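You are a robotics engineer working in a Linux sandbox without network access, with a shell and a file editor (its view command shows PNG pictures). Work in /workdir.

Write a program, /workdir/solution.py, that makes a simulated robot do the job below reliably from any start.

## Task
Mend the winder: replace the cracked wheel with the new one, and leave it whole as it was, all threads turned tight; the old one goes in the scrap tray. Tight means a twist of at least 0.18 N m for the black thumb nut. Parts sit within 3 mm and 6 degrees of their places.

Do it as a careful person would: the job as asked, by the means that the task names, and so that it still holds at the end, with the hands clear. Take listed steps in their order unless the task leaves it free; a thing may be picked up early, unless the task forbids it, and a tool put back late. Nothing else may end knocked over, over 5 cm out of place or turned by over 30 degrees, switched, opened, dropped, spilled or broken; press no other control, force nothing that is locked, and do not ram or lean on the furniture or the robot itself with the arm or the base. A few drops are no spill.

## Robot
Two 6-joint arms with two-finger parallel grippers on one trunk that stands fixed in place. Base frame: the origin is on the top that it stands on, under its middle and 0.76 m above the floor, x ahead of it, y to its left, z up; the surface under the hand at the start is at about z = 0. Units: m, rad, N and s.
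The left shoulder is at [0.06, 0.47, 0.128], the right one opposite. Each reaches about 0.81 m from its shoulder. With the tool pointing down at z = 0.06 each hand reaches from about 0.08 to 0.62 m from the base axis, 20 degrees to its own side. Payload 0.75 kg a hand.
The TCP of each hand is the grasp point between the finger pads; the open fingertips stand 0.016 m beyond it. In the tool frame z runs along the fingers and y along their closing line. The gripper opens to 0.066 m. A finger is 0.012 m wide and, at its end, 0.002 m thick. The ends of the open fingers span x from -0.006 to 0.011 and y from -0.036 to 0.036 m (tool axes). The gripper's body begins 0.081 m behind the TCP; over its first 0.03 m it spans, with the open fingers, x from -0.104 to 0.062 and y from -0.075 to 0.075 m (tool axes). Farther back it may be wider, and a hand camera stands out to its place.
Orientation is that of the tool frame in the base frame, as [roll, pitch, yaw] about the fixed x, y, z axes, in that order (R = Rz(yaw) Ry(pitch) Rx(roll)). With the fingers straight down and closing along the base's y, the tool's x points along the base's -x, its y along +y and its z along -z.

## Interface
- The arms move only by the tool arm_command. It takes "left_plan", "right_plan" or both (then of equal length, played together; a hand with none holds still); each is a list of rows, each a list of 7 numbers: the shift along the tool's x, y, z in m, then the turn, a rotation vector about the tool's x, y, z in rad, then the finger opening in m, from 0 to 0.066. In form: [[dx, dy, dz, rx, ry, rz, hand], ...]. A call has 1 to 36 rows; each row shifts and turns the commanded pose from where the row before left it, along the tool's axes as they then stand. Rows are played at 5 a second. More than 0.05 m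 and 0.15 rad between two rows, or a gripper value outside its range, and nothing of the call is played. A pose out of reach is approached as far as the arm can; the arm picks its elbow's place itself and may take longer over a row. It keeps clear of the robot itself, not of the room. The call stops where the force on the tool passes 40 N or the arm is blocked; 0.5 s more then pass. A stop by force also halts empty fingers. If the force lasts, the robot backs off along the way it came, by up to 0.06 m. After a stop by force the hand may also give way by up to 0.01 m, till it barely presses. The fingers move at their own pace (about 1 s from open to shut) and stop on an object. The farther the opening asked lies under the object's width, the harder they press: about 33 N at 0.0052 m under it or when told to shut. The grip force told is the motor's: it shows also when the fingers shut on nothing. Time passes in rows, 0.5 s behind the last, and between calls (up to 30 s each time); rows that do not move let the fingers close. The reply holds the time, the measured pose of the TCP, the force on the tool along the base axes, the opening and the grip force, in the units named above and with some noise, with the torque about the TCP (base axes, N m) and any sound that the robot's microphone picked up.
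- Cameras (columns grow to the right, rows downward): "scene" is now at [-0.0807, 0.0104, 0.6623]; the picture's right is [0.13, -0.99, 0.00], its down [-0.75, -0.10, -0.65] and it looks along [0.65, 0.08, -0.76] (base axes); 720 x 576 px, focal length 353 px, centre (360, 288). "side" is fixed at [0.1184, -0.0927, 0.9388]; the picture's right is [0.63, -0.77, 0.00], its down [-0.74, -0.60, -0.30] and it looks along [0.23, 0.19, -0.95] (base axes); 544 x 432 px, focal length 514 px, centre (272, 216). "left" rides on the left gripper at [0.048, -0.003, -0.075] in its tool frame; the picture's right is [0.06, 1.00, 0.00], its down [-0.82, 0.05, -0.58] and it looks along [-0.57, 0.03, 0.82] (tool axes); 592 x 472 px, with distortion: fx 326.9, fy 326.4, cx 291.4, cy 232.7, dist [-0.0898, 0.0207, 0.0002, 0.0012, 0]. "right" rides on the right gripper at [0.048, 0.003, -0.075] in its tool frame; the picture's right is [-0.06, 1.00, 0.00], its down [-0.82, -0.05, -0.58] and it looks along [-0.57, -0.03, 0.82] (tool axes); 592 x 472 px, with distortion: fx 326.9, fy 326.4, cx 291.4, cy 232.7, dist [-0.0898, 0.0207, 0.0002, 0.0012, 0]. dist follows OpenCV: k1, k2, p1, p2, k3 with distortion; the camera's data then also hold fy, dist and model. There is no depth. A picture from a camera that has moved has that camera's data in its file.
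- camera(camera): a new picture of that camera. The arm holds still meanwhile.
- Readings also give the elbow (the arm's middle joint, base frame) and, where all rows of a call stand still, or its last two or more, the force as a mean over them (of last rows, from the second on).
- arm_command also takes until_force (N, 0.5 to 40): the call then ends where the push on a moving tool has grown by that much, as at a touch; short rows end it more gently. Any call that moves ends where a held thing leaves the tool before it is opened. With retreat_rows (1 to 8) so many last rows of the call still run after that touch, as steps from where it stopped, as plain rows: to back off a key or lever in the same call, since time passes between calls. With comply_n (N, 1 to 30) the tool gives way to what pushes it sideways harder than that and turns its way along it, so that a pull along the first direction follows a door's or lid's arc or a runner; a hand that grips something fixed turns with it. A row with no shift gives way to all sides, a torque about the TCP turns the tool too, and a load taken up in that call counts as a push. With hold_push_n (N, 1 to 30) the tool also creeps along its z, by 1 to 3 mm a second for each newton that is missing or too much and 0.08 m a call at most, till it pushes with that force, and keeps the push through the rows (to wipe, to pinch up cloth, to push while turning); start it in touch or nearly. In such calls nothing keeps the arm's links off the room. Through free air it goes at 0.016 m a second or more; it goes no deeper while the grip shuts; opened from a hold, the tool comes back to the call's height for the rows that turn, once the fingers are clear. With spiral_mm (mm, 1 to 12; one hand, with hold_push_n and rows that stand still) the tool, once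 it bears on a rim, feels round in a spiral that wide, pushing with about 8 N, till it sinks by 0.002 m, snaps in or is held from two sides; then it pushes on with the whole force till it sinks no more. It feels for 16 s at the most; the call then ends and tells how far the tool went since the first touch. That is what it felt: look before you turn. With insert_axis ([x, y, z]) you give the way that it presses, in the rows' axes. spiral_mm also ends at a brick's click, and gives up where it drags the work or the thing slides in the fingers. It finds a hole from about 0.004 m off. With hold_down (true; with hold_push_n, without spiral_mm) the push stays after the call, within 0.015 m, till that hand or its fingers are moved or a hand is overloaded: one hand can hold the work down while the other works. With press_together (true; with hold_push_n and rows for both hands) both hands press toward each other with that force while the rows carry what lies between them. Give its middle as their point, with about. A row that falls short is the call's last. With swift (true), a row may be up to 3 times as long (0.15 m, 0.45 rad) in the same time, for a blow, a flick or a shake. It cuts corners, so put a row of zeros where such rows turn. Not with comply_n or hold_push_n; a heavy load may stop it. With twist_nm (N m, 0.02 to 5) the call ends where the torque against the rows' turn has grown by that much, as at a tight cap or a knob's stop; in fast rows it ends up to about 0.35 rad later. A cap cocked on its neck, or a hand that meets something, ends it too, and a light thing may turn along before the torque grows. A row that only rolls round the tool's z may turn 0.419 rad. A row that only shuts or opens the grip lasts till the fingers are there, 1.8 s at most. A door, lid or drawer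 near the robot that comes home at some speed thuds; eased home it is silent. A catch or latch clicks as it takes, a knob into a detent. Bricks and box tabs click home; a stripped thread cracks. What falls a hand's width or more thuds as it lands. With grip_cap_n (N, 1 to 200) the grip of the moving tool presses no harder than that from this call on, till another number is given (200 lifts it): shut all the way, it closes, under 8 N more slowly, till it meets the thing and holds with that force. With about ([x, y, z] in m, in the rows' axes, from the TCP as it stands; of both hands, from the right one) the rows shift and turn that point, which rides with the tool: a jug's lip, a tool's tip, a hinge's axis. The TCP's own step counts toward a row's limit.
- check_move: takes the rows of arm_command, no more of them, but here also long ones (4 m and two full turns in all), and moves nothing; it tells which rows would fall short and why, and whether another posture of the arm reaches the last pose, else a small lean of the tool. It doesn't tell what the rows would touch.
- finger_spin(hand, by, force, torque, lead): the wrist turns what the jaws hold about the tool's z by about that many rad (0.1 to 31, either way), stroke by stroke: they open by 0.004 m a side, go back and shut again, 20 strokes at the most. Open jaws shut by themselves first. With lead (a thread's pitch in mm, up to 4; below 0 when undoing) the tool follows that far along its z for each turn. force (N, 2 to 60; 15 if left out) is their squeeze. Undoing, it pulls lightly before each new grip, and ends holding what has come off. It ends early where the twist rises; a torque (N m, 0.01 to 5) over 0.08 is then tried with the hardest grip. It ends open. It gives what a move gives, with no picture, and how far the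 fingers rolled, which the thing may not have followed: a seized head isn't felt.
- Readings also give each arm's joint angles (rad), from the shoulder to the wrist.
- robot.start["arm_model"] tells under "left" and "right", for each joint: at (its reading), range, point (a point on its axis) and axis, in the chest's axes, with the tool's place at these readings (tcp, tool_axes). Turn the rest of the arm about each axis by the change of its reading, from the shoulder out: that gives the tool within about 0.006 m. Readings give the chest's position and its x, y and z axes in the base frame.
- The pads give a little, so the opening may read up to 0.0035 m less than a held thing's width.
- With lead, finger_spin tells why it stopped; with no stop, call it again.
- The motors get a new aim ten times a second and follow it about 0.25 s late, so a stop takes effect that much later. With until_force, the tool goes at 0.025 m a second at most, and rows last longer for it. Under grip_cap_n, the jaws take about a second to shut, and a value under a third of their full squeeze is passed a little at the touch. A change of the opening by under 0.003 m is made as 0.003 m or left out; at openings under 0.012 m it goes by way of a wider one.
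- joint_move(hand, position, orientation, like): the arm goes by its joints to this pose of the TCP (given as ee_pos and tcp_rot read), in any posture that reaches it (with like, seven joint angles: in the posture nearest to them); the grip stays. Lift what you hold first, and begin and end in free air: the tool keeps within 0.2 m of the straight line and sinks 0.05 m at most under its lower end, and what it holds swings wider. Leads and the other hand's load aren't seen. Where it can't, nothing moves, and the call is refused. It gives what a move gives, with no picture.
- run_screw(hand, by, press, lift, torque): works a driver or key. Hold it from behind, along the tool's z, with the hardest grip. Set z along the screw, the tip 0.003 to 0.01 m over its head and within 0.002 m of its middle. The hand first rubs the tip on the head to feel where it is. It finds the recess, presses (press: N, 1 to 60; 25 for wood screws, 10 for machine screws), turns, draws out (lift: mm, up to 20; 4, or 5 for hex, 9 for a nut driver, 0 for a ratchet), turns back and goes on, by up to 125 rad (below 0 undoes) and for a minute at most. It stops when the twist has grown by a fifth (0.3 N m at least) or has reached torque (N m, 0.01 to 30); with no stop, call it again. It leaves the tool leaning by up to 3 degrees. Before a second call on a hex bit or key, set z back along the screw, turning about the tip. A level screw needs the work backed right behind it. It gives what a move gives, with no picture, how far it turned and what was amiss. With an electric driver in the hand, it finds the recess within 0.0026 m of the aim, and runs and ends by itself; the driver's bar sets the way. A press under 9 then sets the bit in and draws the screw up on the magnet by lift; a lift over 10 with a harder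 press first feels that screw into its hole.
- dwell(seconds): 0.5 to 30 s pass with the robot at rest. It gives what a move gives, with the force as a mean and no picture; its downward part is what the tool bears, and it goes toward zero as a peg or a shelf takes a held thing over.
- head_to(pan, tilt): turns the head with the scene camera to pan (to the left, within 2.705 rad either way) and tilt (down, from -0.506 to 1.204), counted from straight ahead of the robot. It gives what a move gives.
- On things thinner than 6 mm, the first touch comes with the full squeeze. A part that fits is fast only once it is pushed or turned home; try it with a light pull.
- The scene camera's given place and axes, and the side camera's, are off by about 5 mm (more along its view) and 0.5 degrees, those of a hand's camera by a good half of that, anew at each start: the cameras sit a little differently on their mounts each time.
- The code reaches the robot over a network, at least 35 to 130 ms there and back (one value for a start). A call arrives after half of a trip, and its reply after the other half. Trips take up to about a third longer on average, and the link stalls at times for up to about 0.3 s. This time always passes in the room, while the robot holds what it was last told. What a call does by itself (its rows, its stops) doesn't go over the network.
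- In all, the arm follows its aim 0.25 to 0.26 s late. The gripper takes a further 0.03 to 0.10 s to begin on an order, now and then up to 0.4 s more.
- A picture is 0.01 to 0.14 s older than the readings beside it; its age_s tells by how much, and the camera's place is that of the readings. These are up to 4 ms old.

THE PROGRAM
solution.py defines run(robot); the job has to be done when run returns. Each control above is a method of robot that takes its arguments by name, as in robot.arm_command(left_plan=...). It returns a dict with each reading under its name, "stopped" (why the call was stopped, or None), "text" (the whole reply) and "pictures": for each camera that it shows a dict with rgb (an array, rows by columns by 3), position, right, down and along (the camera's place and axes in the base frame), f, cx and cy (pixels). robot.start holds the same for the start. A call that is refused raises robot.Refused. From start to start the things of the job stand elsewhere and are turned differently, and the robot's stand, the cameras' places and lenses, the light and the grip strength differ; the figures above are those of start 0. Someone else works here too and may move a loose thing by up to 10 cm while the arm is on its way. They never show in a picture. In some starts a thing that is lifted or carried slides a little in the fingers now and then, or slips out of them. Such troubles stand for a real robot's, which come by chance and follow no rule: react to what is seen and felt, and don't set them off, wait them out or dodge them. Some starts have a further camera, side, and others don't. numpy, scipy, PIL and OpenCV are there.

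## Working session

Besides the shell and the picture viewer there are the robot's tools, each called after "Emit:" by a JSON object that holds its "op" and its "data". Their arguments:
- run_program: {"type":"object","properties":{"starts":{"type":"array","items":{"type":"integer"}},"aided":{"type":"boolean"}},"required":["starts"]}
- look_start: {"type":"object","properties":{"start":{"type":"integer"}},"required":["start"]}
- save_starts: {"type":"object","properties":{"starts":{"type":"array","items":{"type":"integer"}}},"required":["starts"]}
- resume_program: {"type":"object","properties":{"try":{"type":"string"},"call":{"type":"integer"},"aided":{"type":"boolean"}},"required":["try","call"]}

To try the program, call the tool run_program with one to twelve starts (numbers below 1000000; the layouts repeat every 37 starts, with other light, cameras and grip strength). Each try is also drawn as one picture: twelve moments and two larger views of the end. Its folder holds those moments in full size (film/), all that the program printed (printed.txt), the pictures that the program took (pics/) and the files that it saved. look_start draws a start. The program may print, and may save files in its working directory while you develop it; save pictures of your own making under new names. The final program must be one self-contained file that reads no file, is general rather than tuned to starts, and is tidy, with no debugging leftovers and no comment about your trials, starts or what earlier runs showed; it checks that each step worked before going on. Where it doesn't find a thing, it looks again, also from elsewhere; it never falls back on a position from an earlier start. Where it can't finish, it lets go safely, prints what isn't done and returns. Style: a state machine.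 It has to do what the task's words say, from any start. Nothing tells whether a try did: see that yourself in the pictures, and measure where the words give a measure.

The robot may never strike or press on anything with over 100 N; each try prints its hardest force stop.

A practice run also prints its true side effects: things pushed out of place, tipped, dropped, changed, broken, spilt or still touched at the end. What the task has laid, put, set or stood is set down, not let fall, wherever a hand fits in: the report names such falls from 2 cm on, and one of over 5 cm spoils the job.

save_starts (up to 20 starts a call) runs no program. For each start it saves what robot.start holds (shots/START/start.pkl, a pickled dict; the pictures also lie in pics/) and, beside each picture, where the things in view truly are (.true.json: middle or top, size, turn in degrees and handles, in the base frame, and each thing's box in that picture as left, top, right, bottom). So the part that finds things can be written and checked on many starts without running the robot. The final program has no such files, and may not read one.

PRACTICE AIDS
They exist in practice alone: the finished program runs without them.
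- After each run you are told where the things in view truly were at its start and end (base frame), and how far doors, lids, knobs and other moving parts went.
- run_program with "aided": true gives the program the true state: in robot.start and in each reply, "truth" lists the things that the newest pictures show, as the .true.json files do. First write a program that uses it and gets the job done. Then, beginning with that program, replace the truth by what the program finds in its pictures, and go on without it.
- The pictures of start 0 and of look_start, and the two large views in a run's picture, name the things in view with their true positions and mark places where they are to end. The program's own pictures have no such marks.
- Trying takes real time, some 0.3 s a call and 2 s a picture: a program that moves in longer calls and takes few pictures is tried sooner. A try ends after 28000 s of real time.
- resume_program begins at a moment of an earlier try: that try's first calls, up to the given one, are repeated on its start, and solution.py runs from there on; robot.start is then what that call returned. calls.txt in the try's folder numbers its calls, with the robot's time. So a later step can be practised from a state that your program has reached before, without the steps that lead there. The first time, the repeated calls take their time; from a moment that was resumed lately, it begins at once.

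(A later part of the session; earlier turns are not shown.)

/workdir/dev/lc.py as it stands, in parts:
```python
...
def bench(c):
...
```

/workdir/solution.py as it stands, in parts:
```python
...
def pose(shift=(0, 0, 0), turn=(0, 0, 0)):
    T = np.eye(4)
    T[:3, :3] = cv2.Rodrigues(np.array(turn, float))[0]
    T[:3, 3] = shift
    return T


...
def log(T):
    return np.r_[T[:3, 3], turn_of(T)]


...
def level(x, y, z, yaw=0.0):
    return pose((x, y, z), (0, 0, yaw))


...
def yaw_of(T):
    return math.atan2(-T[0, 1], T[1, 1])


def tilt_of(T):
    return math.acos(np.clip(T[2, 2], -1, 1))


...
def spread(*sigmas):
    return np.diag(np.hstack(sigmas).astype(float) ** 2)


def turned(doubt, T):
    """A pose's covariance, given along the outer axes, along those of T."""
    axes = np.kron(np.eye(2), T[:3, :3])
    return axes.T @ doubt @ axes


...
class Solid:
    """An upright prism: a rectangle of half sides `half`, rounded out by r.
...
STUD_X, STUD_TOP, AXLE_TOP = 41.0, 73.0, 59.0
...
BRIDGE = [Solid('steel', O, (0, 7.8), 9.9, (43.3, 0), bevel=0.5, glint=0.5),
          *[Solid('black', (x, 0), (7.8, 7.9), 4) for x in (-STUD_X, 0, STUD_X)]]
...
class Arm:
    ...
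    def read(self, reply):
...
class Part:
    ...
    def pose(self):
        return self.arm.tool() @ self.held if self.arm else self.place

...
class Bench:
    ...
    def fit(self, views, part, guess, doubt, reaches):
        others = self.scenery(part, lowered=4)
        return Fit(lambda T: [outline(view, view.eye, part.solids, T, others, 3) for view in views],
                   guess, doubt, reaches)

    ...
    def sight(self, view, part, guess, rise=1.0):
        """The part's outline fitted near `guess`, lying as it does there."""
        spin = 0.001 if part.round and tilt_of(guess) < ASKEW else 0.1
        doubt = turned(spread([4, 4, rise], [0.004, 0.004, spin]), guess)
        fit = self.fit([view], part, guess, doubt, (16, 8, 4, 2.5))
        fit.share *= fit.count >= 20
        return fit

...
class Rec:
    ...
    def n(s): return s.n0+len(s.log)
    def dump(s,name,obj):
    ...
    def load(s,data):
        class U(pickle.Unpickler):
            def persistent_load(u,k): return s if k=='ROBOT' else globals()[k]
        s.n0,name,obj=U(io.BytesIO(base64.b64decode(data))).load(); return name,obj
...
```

View /workdir/dev/a.png

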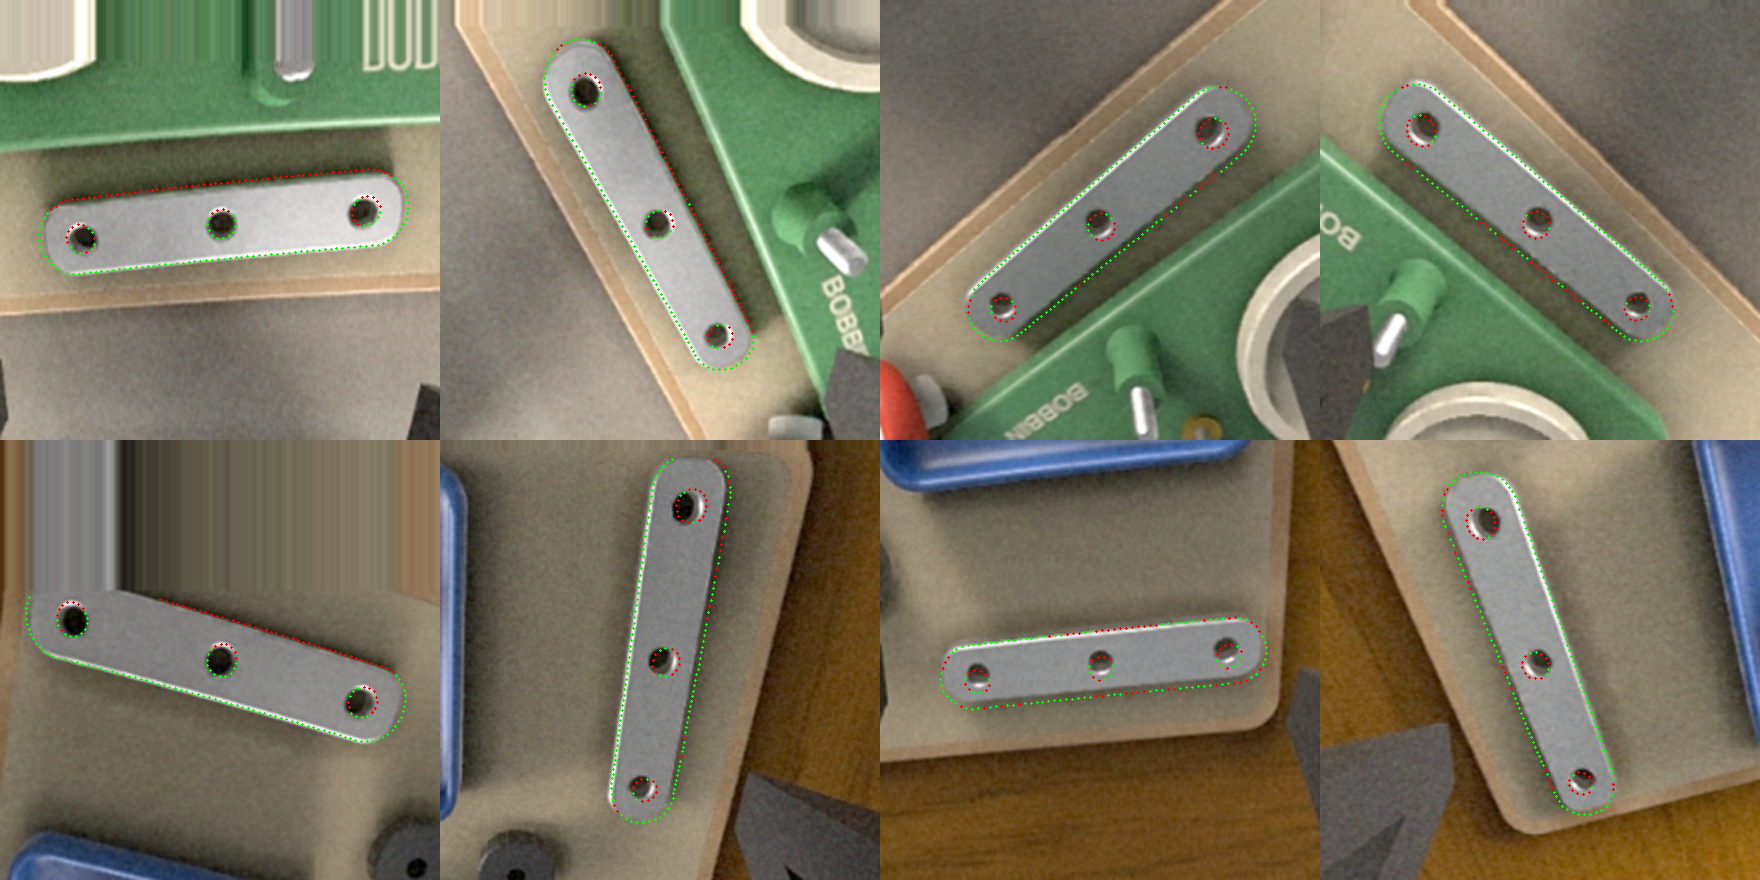

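```bash
cd /workdir/dev; cat > mksights.py <<'E'
"""mksights.py RUN...: saves sight and sight_load cases, replayed with each run's own solution"""
import sys,pickle,copy as C_
for name in sys.argv[1:]:
    G={'__name__':'x'}; exec(open(f'/workdir/runs/{name}/solution.py').read(),G)
    Bench=G['Bench']; out=[]
    def keep(s,kind,v,p,g,res,**k):
        v=C_.copy(v); d=dict(v.__dict__); d['rgb']=G['cv2'].imencode('.png',v.rgb.astype('uint8'))[1]; d['free']=G['cv2'].imencode('.png',v.free)[1]; d.pop('scenery',None)
        out.append(dict(run=name,call=G['R'].n(),kind=kind,name=p.name,view=d,guess=g,res=res,board=s.board,parts=[(q.name,q.pose() if q.place is not None else None,q.lost,q.seated) for q in s.parts],**k))
        G['VIEWS'].clear(); L=G['R'].log; L[:-2]=[None]*max(len(L)-2,0)
    def sg(s,v,p,g,rise=1.0,f0=Bench.sight):
        f=f0(s,v,p,g,rise)
        if not out or out[-1]['call']!=G['R'].n() or out[-1]['name']!=p.name: keep(s,'sight',v,p,g,(f.share,f.count,f.pose),rise=rise)
        return f
    def sl(s,arm,v,p,f0=Bench.sight_load):
        g=p.pose(); h=p.held; f0(s,arm,v,p); keep(s,'load',v,p,g,p.pose(),held=h)
    Bench.sight=sg; Bench.sight_load=sl
    r=G['Replay'](f'/workdir/runs/{name}/log.pkl')
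    try: G['run'](r)
    except G['Replay'].End: pass
    pickle.dump(out,open(f'/workdir/dev/sights/{name}.pkl','wb')); print(name,len(out))
E
mkdir -p sights; (python3 mksights.py 021_start26 021_start28 021_start32 023_start41| grep ^02) & python3 mksights.py 021_start33 021_start8 024_start40 | grep ^02; wait
cat >> lc.py <<'E'
def sights(pat='*'):
    for f in sorted(glob.glob(f'/workdir/dev/sights/{pat}.pkl')):
        for c in pickle.load(open(f,'rb')):
            c['views']=[{**c['view'],'rgb':cv2.imdecode(c['view']['rgb'],1),'free':cv2.imdecode(c['view']['free'],0)}]
            yield c
E
cat > t33.py <<'E'
exec(open('lc.py').read())
S=[c for c in sights() if c['name']=='bridge']
CS=[c for f in ('024_start42','023_start41','021_start8') for c in pickle.load(open(f'cases/{f}.pkl','rb')) if c['name']=='bridge' and c['call']!=501]
for z0,glint,r,hole in ((0,.5,9.9,4),(3,.5,9.9,4),(5,.5,9.9,4),(6.8,.5,9.9,4),(6.8,.5,9.9,3.6),(6.8,0.,9.9,3.6)):
    BRIDGE[0]=Solid('steel', O, (z0, 7.8), r, (43.3, 0), bevel=0.5, glint=glint)
    BRIDGE[1:]=[Solid('black', (x, 0), (7.8, 7.9), hole) for x in (-STUD_X, 0, STUD_X)]
    R={'sight':[],'seat':[],'load':[]}
    for c in S:
        b,(v,),p=bench(c)
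        if c['kind']=='sight':
            f=b.sight(v,p,c['guess'],c['rise']); k='seat' if c['rise']>1 else 'sight'
            R[k].append((f.share,f.pose[2,3]))
        else:
            f=b.fit([v],p,c['guess'],turned(spread([2,.3,1.6],[.005,.01,.005]),c['held']),(10,5,2.5,2.5)); R['load'].append((f.share,f.pose[2,3]-c['res'][2,3]))
    print(z0,glint,r,hole,*[f'{k} {len(x)} sh {np.percentile(np.array(x)[:,0]*100,[0,20,50]).round()} z {np.percentile(np.array(x)[:,1],[0,50,100])}' for k,x in R.items()])
    o=[]
    for c in CS:
        b,vs,p=bench(c); g=c['found']; g=level(*g[:2,3],9,yaw_of(g))
        T=b.fit(vs,p,g,spread([3]*3,[.2,.2,.1]),(16,10,6,4,2.5)).pose
        fits=[b.fit([v],p,T,spread([1]*3,[0.005]*3),(4,2.5)) for v in vs]
        o.append(f'z{T[2,3]:.1f} t{math.degrees(tilt_of(T)):.0f} {sum(f.count for f in fits)/sum(f.total for f in fits):.2f}')
    print('    ',' | '.join(o))
E
python3 t33.py
```

```text
021_start26 45
021_start28 45
021_start32 47
023_start41 61
021_start33 45
021_start8 43
024_start40 96
0 0.5 9.9 4 sight 42 sh [65. 80. 89.] z [ 7.   8.9 41.5] seat 7 sh [38. 89. 93.] z [51.8 52.2 54.2] load 42 sh [46. 78. 80.] z [-3.2  0.   0.4]
     z10.6 t12 0.73 | z9.7 t2 0.94 | z9.8 t9 0.92 | z11.1 t13 0.81 | z11.9 t9 0.75 | z10.5 t14 0.83 | z11.1 t17 0.86 | z10.3 t12 0.81 | z9.2 t7 0.81
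3 0.5 9.9 4 sight 42 sh [28. 67. 88.] z [ 7.   8.9 41.5] seat 7 sh [63. 71. 93.] z [51.6 52.2 54.2] load 42 sh [30. 78. 80.] z [-3.  0.  1.]
     z10.9 t8 0.72 | z10.6 t1 0.96 | z9.2 t5 0.95 | z11.7 t12 0.76 | z12.2 t10 0.74 | z11.1 t14 0.81 | z10.7 t8 0.80 | z11.0 t10 0.82 | z9.7 t6 0.90
5 0.5 9.9 4 sight 42 sh [18. 71. 88.] z [ 7.   8.9 41.6] seat 7 sh [69. 81. 93.] z [51.8 52.2 54.2] load 42 sh [42. 78. 80.] z [-3.3  0.   0.4]
     z11.2 t10 0.73 | z10.4 t1 0.96 | z9.2 t4 0.96 | z11.7 t15 0.76 | z11.8 t8 0.74 | z10.2 t6 0.78 | z9.5 t1 0.78 | z10.7 t12 0.81 | z10.0 t4 0.91
6.8 0.5 9.9 4 sight 42 sh [10. 73. 88.] z [ 7.   8.9 41.6] seat 7 sh [79. 90. 93.] z [51.6 52.2 54.2] load 42 sh [41. 78. 80.] z [-4.   0.   0.4]
     z11.1 t2 0.70 | z9.9 t0 0.97 | z8.7 t2 0.97 | z11.0 t8 0.76 | z11.6 t6 0.73 | z9.1 t2 0.78 | z8.2 t1 0.80 | z10.2 t4 0.78 | z11.2 t6 0.89
6.8 0.5 9.9 3.6 sight 42 sh [22. 76. 91.] z [ 7.2  8.9 41.6] seat 7 sh [86. 87. 93.] z [50.9 52.8 53.8] load 42 sh [45. 78. 81.] z [-3.9  0.1  1.1]
     z10.9 t3 0.66 | z9.9 t1 1.00 | z8.8 t2 1.00 | z10.8 t6 0.73 | z11.1 t2 0.70 | z9.8 t7 0.81 | z8.8 t4 0.80 | z9.9 t1 0.76 | z11.2 t6 0.92
6.8 0.0 9.9 3.6 sight 42 sh [18. 66. 81.] z [ 7.8  9.2 41.6] seat 7 sh [71. 75. 77.] z [50.  51.9 53.6] load 42 sh [36. 63. 73.] z [-3.8  0.3  1.3]
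     z9.5 t7 0.59 | z9.7 t1 0.96 | z8.7 t3 0.97 | z8.9 t8 0.60 | z10.0 t7 0.60 | z8.2 t5 0.67 | z7.6 t6 0.66 | z9.0 t7 0.69 | z10.8 t9 0.84
```

```bash
cd /workdir; wc -l src/*.py; ls runs | tail -20; cat dev/mk1.sh; cat dev/sub.py
```

```text
   85 src/a_geom.py
   92 src/b_model.py
  320 src/c_vision.py
  359 src/d_arm.py
   78 src/e_parts.py
  305 src/f_bench.py
  320 src/g_hands.py
  198 src/h_job.py
 1757 total
020_start27
020_start28
020_start29
020_start30
020_start31
020_start32
020_start33
020_start34
020_start35
021_start26
021_start28
021_start32
021_start33
021_start8
022_start40
022_start41
023_start40
023_start41
024_start40
024_start42
#!/bin/bash
# mk1.sh [checkpoint.pkl] [extra.py]: traced build
cd /workdir
cat src/[a-z]_*.py dev/tail1.py > solution.py
[ -n "$1" ] && echo "CP='$(base64 -w0 $1)'" >> solution.py
[ -n "$2" ] && cat $2 >> solution.py
python3 -c "exec(open('/workdir/solution.py').read())" && echo built
def sub(p,a,b):
    p='/workdir/src/'+p
    s=open(p).read(); assert s.count(a)==1,(p,a,s.count(a)); open(p,'w').write(s.replace(a,b))
```

```bash
cd /workdir; cat src/a_geom.py src/b_model.py
```

```text
"""Replace the cracked wheel of the bobbin winder.

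Lengths are millimetres. Places are kept in the winder's frame: the origin lies on the table
under the wheel's axle, x runs along the bridge, y toward the crank wheel and z up.
"""
import math
from copy import copy
from itertools import product

import cv2
import numpy as np
from numpy.linalg import inv, norm
from scipy.linalg import block_diag
from scipy.ndimage import gaussian_filter
from scipy.spatial.transform import Rotation


class Trouble(Exception):
    """A step did not work."""


# ---------------------------------------------------------------- poses

def pose(shift=(0, 0, 0), turn=(0, 0, 0)):
    T = np.eye(4)
    T[:3, :3] = cv2.Rodrigues(np.array(turn, float))[0]
    T[:3, 3] = shift
    return T


def turn_of(T):
    return Rotation.from_matrix(T[:3, :3]).as_rotvec()


def log(T):
    return np.r_[T[:3, 3], turn_of(T)]


def apply(T, points):
    return np.asarray(points, float) @ T[:3, :3].T + T[:3, 3]


def level(x, y, z, yaw=0.0):
    return pose((x, y, z), (0, 0, yaw))


def raised(T, by):
    return level(0, 0, by) @ T


def yaw_of(T):
    return math.atan2(-T[0, 1], T[1, 1])


def tilt_of(T):
    return math.acos(np.clip(T[2, 2], -1, 1))


def upright(T):
    """T, with a slight tilt taken for none."""
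    return level(*T[:3, 3], yaw_of(T)) if tilt_of(T) < ASKEW else T


def wrap(angle, period=2 * math.pi):
    return (angle + period / 2) % period - period / 2


def nearest_rotation(columns):
    U, _, V = np.linalg.svd(np.array(columns, float).T)
    return U @ V


def spread(*sigmas):
    return np.diag(np.hstack(sigmas).astype(float) ** 2)


def turned(doubt, T):
    """A pose's covariance, given along the outer axes, along those of T."""
    axes = np.kron(np.eye(2), T[:3, :3])
    return axes.T @ doubt @ axes


DOWN = np.diag([-1.0, 1.0, -1.0, 1.0])
ASKEW = 0.07


# ---------------------------------------------------------------- shapes

COLOURS = dict(green=(39, 74, 47), beige=(88, 86, 69), cream=(114, 115, 101), steel=(72, 78, 84),
               brass=(80, 58, 12), teal=(17, 78, 84), white=(140, 146, 146), black=(27, 29, 31),
               brown=(52, 38, 30), blue=(15, 36, 76), red=(92, 25, 18), wood=(78, 60, 40),
               table=(75, 66, 52), hole=(10, 9, 8))


class Solid:
    """An upright prism: a rectangle of half sides `half`, rounded out by r.

    `glint` is how far a shining rim may shift its outline in a picture.
    """

    def __init__(self, colour, at, z, r, half=(0, 0), bevel=0.0, foot=0.0, glint=0.0, traced=True):
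        self.name, self.colour, self.glint, self.traced = colour, COLOURS[colour], glint, traced
        self.at, self.z, self.r, self.half = at, z, r, half
        self.box = np.c_[at + np.outer((-1, 1), np.add(half, r)), z]
        angle = (np.arange(64) + 0.5) * math.pi / 32
        ring = np.c_[np.cos(angle), np.sin(angle)]
        rings = ((z[0], r - foot), (z[0] + foot, r), (z[1] - bevel, r), (z[1], r - bevel))
        self.points = np.vstack([np.c_[at + np.sign(ring) * half + radius * ring, np.full(64, h)]
                                 for h, radius in rings])

    def depth(self, origin, rays):
        """Where each ray first meets the solid (inf where it misses)."""
        ends = (self.box[:, None] - origin) / np.where(rays == 0, 1e-9, rays)
        near, far = ends.min(0).max(1), ends.max(0).min(1)
        t = np.linspace(near, far, 9)
        x, y = (np.maximum(np.abs(origin[i] + t * rays[:, i] - self.at[i]) - self.half[i], 0)
                for i in (0, 1))
        return np.where((x * x + y * y < self.r ** 2) & (t > 0) & (near < far), t, np.inf).min(0)

    def distance(self, points):
        """How far each point lies beside the solid (inf for points above it)."""
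        out = np.abs(points[..., :2] - self.at) - self.half
        beside = norm(np.maximum(out, 0), axis=-1) + np.minimum(out.max(-1), 0) - self.r
        return np.where(points[..., 2] < self.z[1], beside, np.inf)


O = (0, 0)
BOARD_Z = 9.0
STUD_X, STUD_TOP, AXLE_TOP = 41.0, 73.0, 59.0
BOARD = [Solid('beige', O, (0, BOARD_Z), 8, (116, 246), traced=False),
         *[Solid('wood', (90, y), (BOARD_Z, 23), 1, (18, 3), traced=False) for y in (-30, 30)],
         Solid('table', O, (-1, 0), 2000, traced=False)]
WINDER = [
    Solid('green', O, (13, 23.2), 19.2, (35.8, 90.8), bevel=3),
    Solid('cream', (0, 60.9), (24.7, 37.8), 40, bevel=1.2, foot=1.2),
    Solid('brown', (2, 91), (37, 67), 8, traced=False),
    Solid('brass', (0, -32.9), (26, 39.5), 12, bevel=1, traced=False),
    Solid('brass', (0, -32.9), (39, 50), 6, traced=False),
    Solid('teal', (0, -32.9), (50, 60.5), 10, traced=False),
    Solid('steel', (0, -32.9), (61, 62), 10.15),
    Solid('teal', (0, -88), (26, 64), 12.4, traced=False),
    Solid('white', (0, -88), (64.2, 65.75), 12.45),
    Solid('teal', (0, -88), (65.75, 65.85), 11),
    Solid('white', (0, -88), (65.85, 65.95), 4.9),
    *[Solid('green', (x, 0), (23, 52), 7, traced=False) for x in (-STUD_X, STUD_X)],
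    *[Solid('steel', (x, 0), (52, STUD_TOP + 1.5), 3, traced=False) for x in (-STUD_X, STUD_X)],
    Solid('brass', O, (23, 26), 7, traced=False),
    Solid('steel', O, (26, AXLE_TOP), 3, traced=False)]
NUT = [Solid('black', O, (4.2, 14.2), 13.47, bevel=0.8), Solid('black', O, (0, 4.2), 7.5),
       Solid('hole', O, (14.2, 14.3), 2.9), Solid('hole', O, (-0.1, 0), 2.9)]
BRIDGE = [Solid('steel', O, (0, 7.8), 9.9, (43.3, 0), bevel=0.5, glint=0.5),
          *[Solid('black', (x, 0), (7.8, 7.9), 4) for x in (-STUD_X, 0, STUD_X)]]
TRAY = [Solid('blue', O, (0, 20.5), 8, (47, 42))]
TRAY_SHELL = [Solid('blue', O, (0, 4.5), 8, (47, 42)),
              *[Solid('blue', (x, 0), (0, 22), 1.5, (0, 46)) for x in (-53.5, 53.5)],
              *[Solid('blue', (0, y), (0, 22), 1.5, (51, 0)) for y in (-48.5, 48.5)]]


def wheel(colour):
    return [Solid(colour, O, (0, 11), 20, bevel=2, foot=2), Solid('white', O, (11, 25), 9, bevel=0.5),
            Solid('black', O, (25, 25.1), 3.1)]


# One finger's outline toward the hand camera, in the tool frame, from the pad's plane outward.
FINGER = np.array([(19, 28, -39), (13.3, 14.9, -10), (7.94, 2.55, 17.3), (7.94, 0, 17.3),
                   (-1.82, 0, 17.3), (-10.7, 2.2, -10), (-20, 4.5, -39)])
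TIP = 16.5
TIPS = (0, 0, TIP)


def hand_hull(gap):
    """Points on both fingers and on the gripper's body, with a margin, in the tool frame."""
    fingers = [(x, side * (gap / 2 + out), TIP - h) for h in range(0, 80, 4) for side in (-1, 1)
               for x in np.linspace(-2 - 0.33 * h, 8 + 0.2 * h, 3) for out in (0, 2.55 + 0.45 * h)]
    body = [(x, y, z) for y in np.linspace(-75, 75, 11)
            for x, z in [(x, -74) for x in np.linspace(-108, 66, 12)] + [(-108, -95), (66, -95), (66, -115)]]
    return np.array(fingers + body)
```

```bash
cd /workdir; cat src/c_vision.py
```

```text
# ---------------------------------------------------------------- pictures

class View:
    """A picture with its lens; `place` and `eye` are the camera's pose in the base's and the winder's frame."""

    def __init__(self, picture):
        self.rgb = picture['rgb'].astype(np.float32)
        self.f = np.array([picture['f'], picture.get('fy', picture['f'])])
        self.centre = np.array([picture['cx'], picture['cy']])
        self.dist = np.array(picture.get('dist', np.zeros(5)), float)
        self.place = pose(np.array(picture['position']) * 1000)
        self.place[:3, :3] = nearest_rotation([picture[k] for k in ('right', 'down', 'along')])
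        self.free, self.eye = np.ones(self.rgb.shape[:2], np.uint8), None

    def pixels(self, points):
        x, y = (points[:, :2] / np.maximum(points[:, 2:], 1e-3)).T
        k1, k2, p1, p2, k3 = self.dist
        r = np.minimum(x * x + y * y, 2.5)
        gain = 1 + r * (k1 + r * (k2 + r * k3))
        return np.c_[x * gain + 2 * p1 * x * y + p2 * (r + 2 * x * x),
                     y * gain + 2 * p2 * x * y + p1 * (r + 2 * y * y)] * self.f + self.centre

    def rays(self, pixels):
        rays = np.c_[(pixels - self.centre) / self.f, np.ones(len(pixels))]
        for _ in range(5):
            rays[:, :2] += (pixels - self.pixels(rays)) / self.f
        return rays

    def usable(self, pixels):
        height, width = self.free.shape
        u, v = np.moveaxis(np.round(pixels).astype(int), -1, 0)
        inside = (u >= 2) & (v >= 2) & (u < width - 2) & (v < height - 2)
        return inside & (self.free[np.clip(v, 0, height - 1), np.clip(u, 0, width - 1)] > 0)

    def colours(self, pixels, image=None):
        grid = pixels.reshape(len(pixels), -1, 2).astype(np.float32)
        out = cv2.remap(self.rgb if image is None else image, grid, None, cv2.INTER_LINEAR,
                        borderMode=cv2.BORDER_REPLICATE)
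        return out.reshape(pixels.shape[:-1] + (3,))

    def mask_fingers(self, tool, gap):
        """Leave the fingers out of all later searches; `tool` is their pose before the camera."""
        height, width = self.free.shape
        for side in (1, -1):
            rim = self.pixels(apply(tool, (FINGER[1:6] + (0, gap / 2, 0)) * (1, side, 1)))
            border = width * (0.5 + side)
            out, down = rim[0] - rim[1], rim[-1] - rim[-2]
            shoulder = rim[1] + out * (216 - rim[1, 1]) / out[1]
            polygon = [(border, 216), shoulder, *rim[1:], rim[-1] + down * height / down[1], (border, height)]
            cv2.fillPoly(self.free, [np.round(polygon).astype(np.int32)], 0)
        self.free = cv2.erode(self.free, np.ones((3, 3), np.uint8))


class Edges:
    """Points on a body's outline in a view, with their pixels, outward normals and expected colour step.

    `frame` takes the poses of the body into the camera's frame.
    """

    def __init__(self, view, frame, points, pixels, normals, steps, glints=0.0):
        self.view, self.frame, self.points, self.pixels, self.normals = view, frame, points, pixels, normals
        self.glints = np.broadcast_to(glints, len(points))
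        steps = steps - 0.8 * steps.mean(1, keepdims=True)
        self.steps = steps / norm(steps, axis=1, keepdims=True)

    def __len__(self):
        return len(self.points)

    def search(self, reach):
        """How far along each normal the step lies, and how strong it is."""
        along = np.arange(-reach - 3, reach + 3.01, 0.5)
        across = self.normals[:, ::-1] * (-1, 1)
        grid = (self.pixels[:, None, None] + along[:, None, None] * self.normals[:, None, None]
                + np.array([-1.5, 0, 1.5])[:, None] * across[:, None, None])
        profile = np.einsum('nsc,nc->ns', self.view.colours(grid).mean(2), self.steps)
        x = np.arange(-6, 7) / 2
        kernel = -x * np.exp(-x * x / 2)
        slope = np.lib.stride_tricks.sliding_window_view(profile, 13, axis=1) @ kernel
        slope *= self.view.usable(grid[:, 6:-6, 1]) * 2 / np.abs(kernel).sum()
        along = along[6:-6]
        best = (slope * np.exp(-0.3 * (along / reach) ** 2)).argmax(1)
        j = np.clip(best, 1, len(along) - 2)
        a, b, c = (slope[np.arange(len(j)), j + k] for k in (-1, 0, 1))
        return along[j] + np.clip((a - c) / np.minimum(a - 2 * b + c, -1e-6) / 4, -0.5, 0.5), b * (j == best)

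    def moved(self, T):
        """How far each point moves along its normal with the body at pose T, and the Jacobian of that."""
        T = self.frame @ T
        seen = apply(T, self.points)
        pixels = self.view.pixels(seen)
        slope = np.stack([((self.view.pixels(seen + 0.01 * axis) - pixels) * self.normals).sum(1) / 0.01
                          for axis in np.eye(3)], 1) @ T[:3, :3]
        return np.c_[((pixels - self.pixels) * self.normals).sum(1), slope, np.cross(self.points, slope), self.glints]


def trace(view, T, points, tangents):
    pixels = view.pixels(apply(T, points))
    way = view.pixels(apply(T, points + 0.01 * tangents / norm(tangents, axis=1, keepdims=True))) - pixels
    return pixels, way[:, ::-1] * (1, -1) / np.maximum(norm(way, axis=1, keepdims=True), 1e-9)


def outline(view, eye, solids, place, others, spacing):
    """The silhouette of `solids` at `place` that a camera at `eye` sees among (solids, place) pairs."""
    T = inv(eye) @ place
    owner, points, tangents = [np.zeros(0, int)], [np.zeros((0, 3))], [np.zeros((0, 3))]
    for k, solid in enumerate(solids):
        seen = apply(T, solid.points)
        if not solid.traced or seen[:, 2].min() < 10:
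            continue
        flat = seen[:, :2] / seen[:, 2:] * view.f
        a = cv2.convexHull(flat.astype(np.float32), returnPoints=False)[:, 0]
        b = np.roll(a, -1)
        length = np.r_[0, np.cumsum(norm(flat[b] - flat[a], axis=1))]
        count = int(np.clip(length[-1] / spacing, 12, 400))
        at = (np.arange(count) + 0.5) * length[-1] / count
        i = np.searchsorted(length, at) - 1
        way = solid.points[b[i]] - solid.points[a[i]]
        owner.append(np.full(count, k))
        points.append(solid.points[a[i]] + way * ((at - length[i]) / np.diff(length)[i])[:, None])
        tangents.append(way)
    owner, points, tangents = np.hstack(owner), np.vstack(points), np.vstack(tangents)
    pixels, normals = trace(view, T, points, tangents)
    seen = apply(T, points)
    keep = (view.usable(pixels + 3 * normals) & view.usable(pixels - 3 * normals)
            & (np.abs(seen[:, :2]).max(1) < 1.3 * seen[:, 2]))
    owner, points, pixels, normals, depth = (v[keep] for v in (owner, points, pixels, normals, seen[:, 2]))
    n = np.arange(len(owner))
    rays = view.rays(np.vstack([pixels - 2 * normals, pixels + 3 * normals]))
    hits, colours = [], []
    for group, at in [(solids, place), *others]:
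        camera = inv(at) @ eye
        hits += [solid.depth(camera[:3, 3], rays @ camera[:3, :3].T) for solid in group]
        colours += [solid.colour for solid in group]
    hits = np.array(hits)
    hits[owner, n] = np.minimum(hits[owner, n], depth + 0.5)
    hits[owner, n + len(n)] = np.inf
    inner, outer = hits.argmin(0).reshape(2, -1)
    behind = hits.min(0)[len(n):]
    steps = np.array(colours, float)[inner] - np.array(colours, float)[outer]
    keep = (inner == owner) & np.isfinite(behind) & (behind > depth - 2.5) & (np.abs(steps).max(1) > 15)
    glints = np.array([solid.glint for solid in solids])[owner] * view.f[0] / depth
    return Edges(view, inv(eye), *(v[keep] for v in (points, pixels, normals, steps, glints)))


def finger_edges(view, T, gap):
    """The outline of the fingers, with the tool at pose T before the camera."""
    points, tangents = [], []
    for side in (1, -1):
        rim = (FINGER + (0, gap / 2, 0)) * (1, side, 1)
        for k, first, count in ((1, 0.3, 20), (3, 0.2, 8), (4, 0.1, 14)):
            way = rim[k + 1] - rim[k]
            points.append(rim[k] + np.linspace(first, 0.85, count)[:, None] * way)
            tangents.append(np.tile(-side * way, (count, 1)))
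    points = np.vstack(points)
    return Edges(view, np.eye(4), points, *trace(view, T, points, np.vstack(tangents)), -np.ones((len(points), 3)))


class Fit:
    """A body's pose, drawn from a guess onto the edges in one or more pictures.

    `count` of the `total` points of its outlines were found there, which is their `share`.
    """

    def __init__(self, outlines, guess, doubt, reaches, start=None):
        self.pose, self.doubt = guess if start is None else start, doubt
        prior, glint = block_diag(inv(doubt), 1), 0.0
        for reach in reaches:
            self.edges = [edges for edges in outlines(self.pose) if len(edges)]
            self.total, self.count, self.share = sum(map(len, self.edges)), 0, 0.0
            if self.total < 10:
                return
            offset, strength = np.hstack([edges.search(reach) for edges in self.edges])
            trust = np.clip(strength / 6, 0, 1) ** 2 * (strength > 2) / 1.5 ** 2
            for k in range(6):
                moved = np.vstack([edges.moved(self.pose) for edges in self.edges])
                J = moved[:, 1:]
                miss = offset - moved[:, 0] - glint * J[:, 6]
                weight = trust / (1 + (miss / max(0.8, reach * 0.65 ** k)) ** 2) ** 2
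                left = inv(J.T @ (J * weight[:, None]) + prior)
                step = left @ (J.T @ (weight * miss) + prior @ np.r_[log(inv(self.pose) @ guess), -glint])
                self.pose, self.doubt, glint = self.pose @ pose(step[:3], step[3:6]), left[:6, :6], glint + step[6]
            self.good = (np.abs(miss) < 1.2 + J[:, 6]) & (strength > 2)
            self.count, self.share = int(self.good.sum()), self.good.mean()


def best_fit(fits):
    return max(fits, key=lambda fit: fit.count)


def rough_poses(edges, guess, doubt, count=4):
    """The poses round `guess` that lay its edges best onto the picture, from a coarse search."""
    if len(edges) < 10:
        return [guess]
    view, root = edges.view, np.linalg.cholesky(doubt)
    moves = np.stack([view.pixels(apply(edges.frame @ guess @ pose(way[:3], way[3:]), edges.points)) - edges.pixels
                      for way in root.T / 1000], -1) * 1000
    _, sizes, ways = np.linalg.svd(moves.reshape(-1, 6) / math.sqrt(len(edges)), full_matrices=False)
    steps = [np.arange(-n, n + 1) * 5.0 for n in np.minimum(0.7 * sizes[:3], (20, 20, 8)).astype(int)]
    cells = np.stack(np.meshgrid(*steps), -1).reshape(-1, 3)
    draws = cells / sizes[:3] @ ways[:3]
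    soft = cv2.GaussianBlur(view.rgb, (0, 0), 2.5)
    inner, outer = ((edges.pixels + k * edges.normals)[:, None] + draws @ moves.transpose(0, 2, 1) for k in (-5, 5))
    score = np.einsum('nsc,nc->ns', view.colours(inner, soft) - view.colours(outer, soft), edges.steps)
    score = (np.clip(score, -15, 15) * view.usable(inner) * view.usable(outer)).sum(0)
    poses = []
    for _ in range(count):
        best = score.argmax()
        poses.append(guess @ pose(*np.split(root @ draws[best], 2)))
        score[norm(cells - cells[best], axis=1) < 12] = -np.inf
    return poses


# Each colour's hue as log(red / green) and log(blue / green), and how far it may stray.
HUES = dict(green=(-0.62, -0.38, 0.25), red=(1.25, -0.28, 0.4), blue=(-0.72, 0.7, 0.35),
            brown=(0.36, -0.25, 0.14), beige=(0.04, -0.2, 0.12), steel=(-0.08, 0.07, 0.13),
            black=(-0.08, 0.07, 0.4))


class Chart:
    """A picture redrawn as seen from above round `centre`, on the plane at height z or on a stack of them."""
    CELL = 2.0

    def __init__(self, view, eye, centre, half, z):
        self.eye, self.xy = eye, self.grid(half) + centre[:2]
        self.cells = np.stack(np.broadcast_arrays(*self.xy.transpose(2, 0, 1), np.array(z)[..., None, None]), -1)
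        seen = apply(inv(eye), self.cells)
        pixels = view.pixels(seen.reshape(-1, 3)).reshape(seen[..., :2].shape)
        self.valid = (view.usable(pixels) & (np.abs(seen[..., :2]).max(-1) < 1.3 * seen[..., 2])).astype(np.float32)
        rgb = view.colours(pixels, cv2.GaussianBlur(view.rgb, (0, 0), 0.7)) + 1
        self.light = rgb.mean(-1)
        self.hue = np.log(rgb[..., ::2] / rgb[..., 1:2])
        self.board_light = np.median(self.light)

    def beside(self, solid, place):
        return solid.distance(apply(inv(place), np.dstack([self.xy, np.zeros(self.xy.shape[:2])])))

    def balance(self, place):
        """Judge hue and brightness against the work board, which lies at `place`."""
        board = (self.beside(BOARD[0], place) < 0) & (self.beside(WINDER[0], np.eye(4)) > 10) & (self.valid > 0)
        board &= norm(self.hue - HUES['beige'][:2], axis=-1) < 0.25
        if board.sum() > 300:
            self.hue -= np.median(self.hue[board], 0) - HUES['beige'][:2]
            self.board_light = np.median(self.light[board])
        return self

    def grid(self, half):
        steps = np.arange(-int(half / self.CELL), int(half / self.CELL) + 1) * self.CELL
        return np.stack(np.meshgrid(steps, steps, indexing='ij'), -1)

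    def likeness(self, colour, leeway=1.0):
        *hue, stray = HUES[colour]
        like = np.exp(-0.5 * (norm(self.hue - hue, axis=-1) / stray / leeway) ** 4)
        shade = self.light / self.board_light
        like *= np.clip((0.75 - shade) / 0.25 if colour == 'black' else (shade - 0.15) / 0.15, 0, 1)
        return (like * self.valid).astype(np.float32)

    def mean(self, image, mask):
        total, seen = (cv2.filter2D(v, -1, mask.astype(np.float32), borderType=cv2.BORDER_CONSTANT)
                       for v in (image, self.valid))
        return total / np.maximum(seen, 0.5 * mask.sum())

    def matches(self, solids, yaws, least=0.3):
        """The x, y and yaw of the best places for the first solid, with the second standing on it."""
        body = solids[0]
        like = self.likeness(body.name)
        cells = self.grid(body.r + norm(body.half) + 10)
        scores = []
        for yaw in yaws:
            points = np.dstack([cells @ level(0, 0, 0, yaw)[:2, :2], np.full(cells.shape[:2], body.z[1] - 0.01)])
            beside = body.distance(points)
            covered = np.any([solid.distance(points) < 0 for solid in solids[1:2]], 0)
            scores.append(self.mean(like, (beside < 0) & ~covered)
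                          - self.mean(like, ((beside > 1) & (beside < 9)) | covered))
        best, turn = np.max(scores, 0), np.argmax(scores, 0)
        found = []
        while best.max() > least and len(found) < 6:
            cell = np.unravel_index(best.argmax(), best.shape)
            found.append((*self.xy[cell], yaws[turn[cell]]))
            best[norm(self.xy - self.xy[cell], axis=2) < 1.5 * body.r + norm(body.half)] = 0
        return found


def carve(charts, solids, attitudes):
    """Poses in which the first solid covers its colour in all these stacks of charts, with little round about."""
    body, cap = solids[0], solids[:2][-1]
    likes = [chart.likeness(body.name) for chart in charts]
    shared = (sum(likes) / np.maximum(sum(chart.valid for chart in charts), 2.5)) ** 2
    peaks = gaussian_filter(shared, 2) - gaussian_filter(shared, 7)
    cells = np.argwhere(np.indices(peaks.shape).sum(0) % 3 == 0)
    cells = cells[np.argsort(-peaks[tuple(cells.T)])]
    pad = math.ceil(norm(body.box[1] + 8) / Chart.CELL)
    likes = [np.pad(gaussian_filter(like, 0.7), pad) for like in likes]
    strides = np.array(likes[0].strides) // likes[0].itemsize
    middle = np.array([0, 0, np.mean(body.z)])
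    points = np.random.default_rng(0).uniform(-1, 1, (3000, 3)) * (body.box[1] - middle + 8)
    out = np.maximum(body.distance(points * (1, 1, 0)), np.abs(points[:, 2]) - np.ptp(body.z) / 2)
    inner, outer = points[out < 0][:60], points[(out > 2) & (out < 7)][:120]

    def contrast(near, centre, T):
        total = 0
        for chart, like in zip(charts, likes):
            eye = apply(inv(T), chart.eye[:3, 3] - centre)
            for sign, group, cover in ((1, inner, cap), (-1, outer, body)):
                if cover is not body or sign < 0:
                    group = group[np.isinf(cover.depth(eye + middle, group - eye))]
                offsets = np.round(apply(T, group) / Chart.CELL).astype(int) @ strides[[1, 2, 0]]
                total += sign * like.ravel()[((near + pad) @ strides)[:, None] + offsets].sum(1) / max(len(group), 1)
        return total

    poses = []
    for _ in range(5):
        centres = charts[0].cells[tuple(cells.T)]
        here = norm((centres - centres[0]) * (1, 1, 0.5), axis=1) < body.box[1, 0]
        scores = np.array([contrast(cells[here][:700], centres[0], T) for T in attitudes])
        order = np.argsort(-scores.max(1))
        poses += [pose(centres[here][scores[k].argmax()]) @ attitudes[k] @ pose(-middle)
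                  for k in {*order[:3], next(k for k in order if tilt_of(attitudes[k]) < ASKEW)}]
        cells = cells[~here]
    return poses
```

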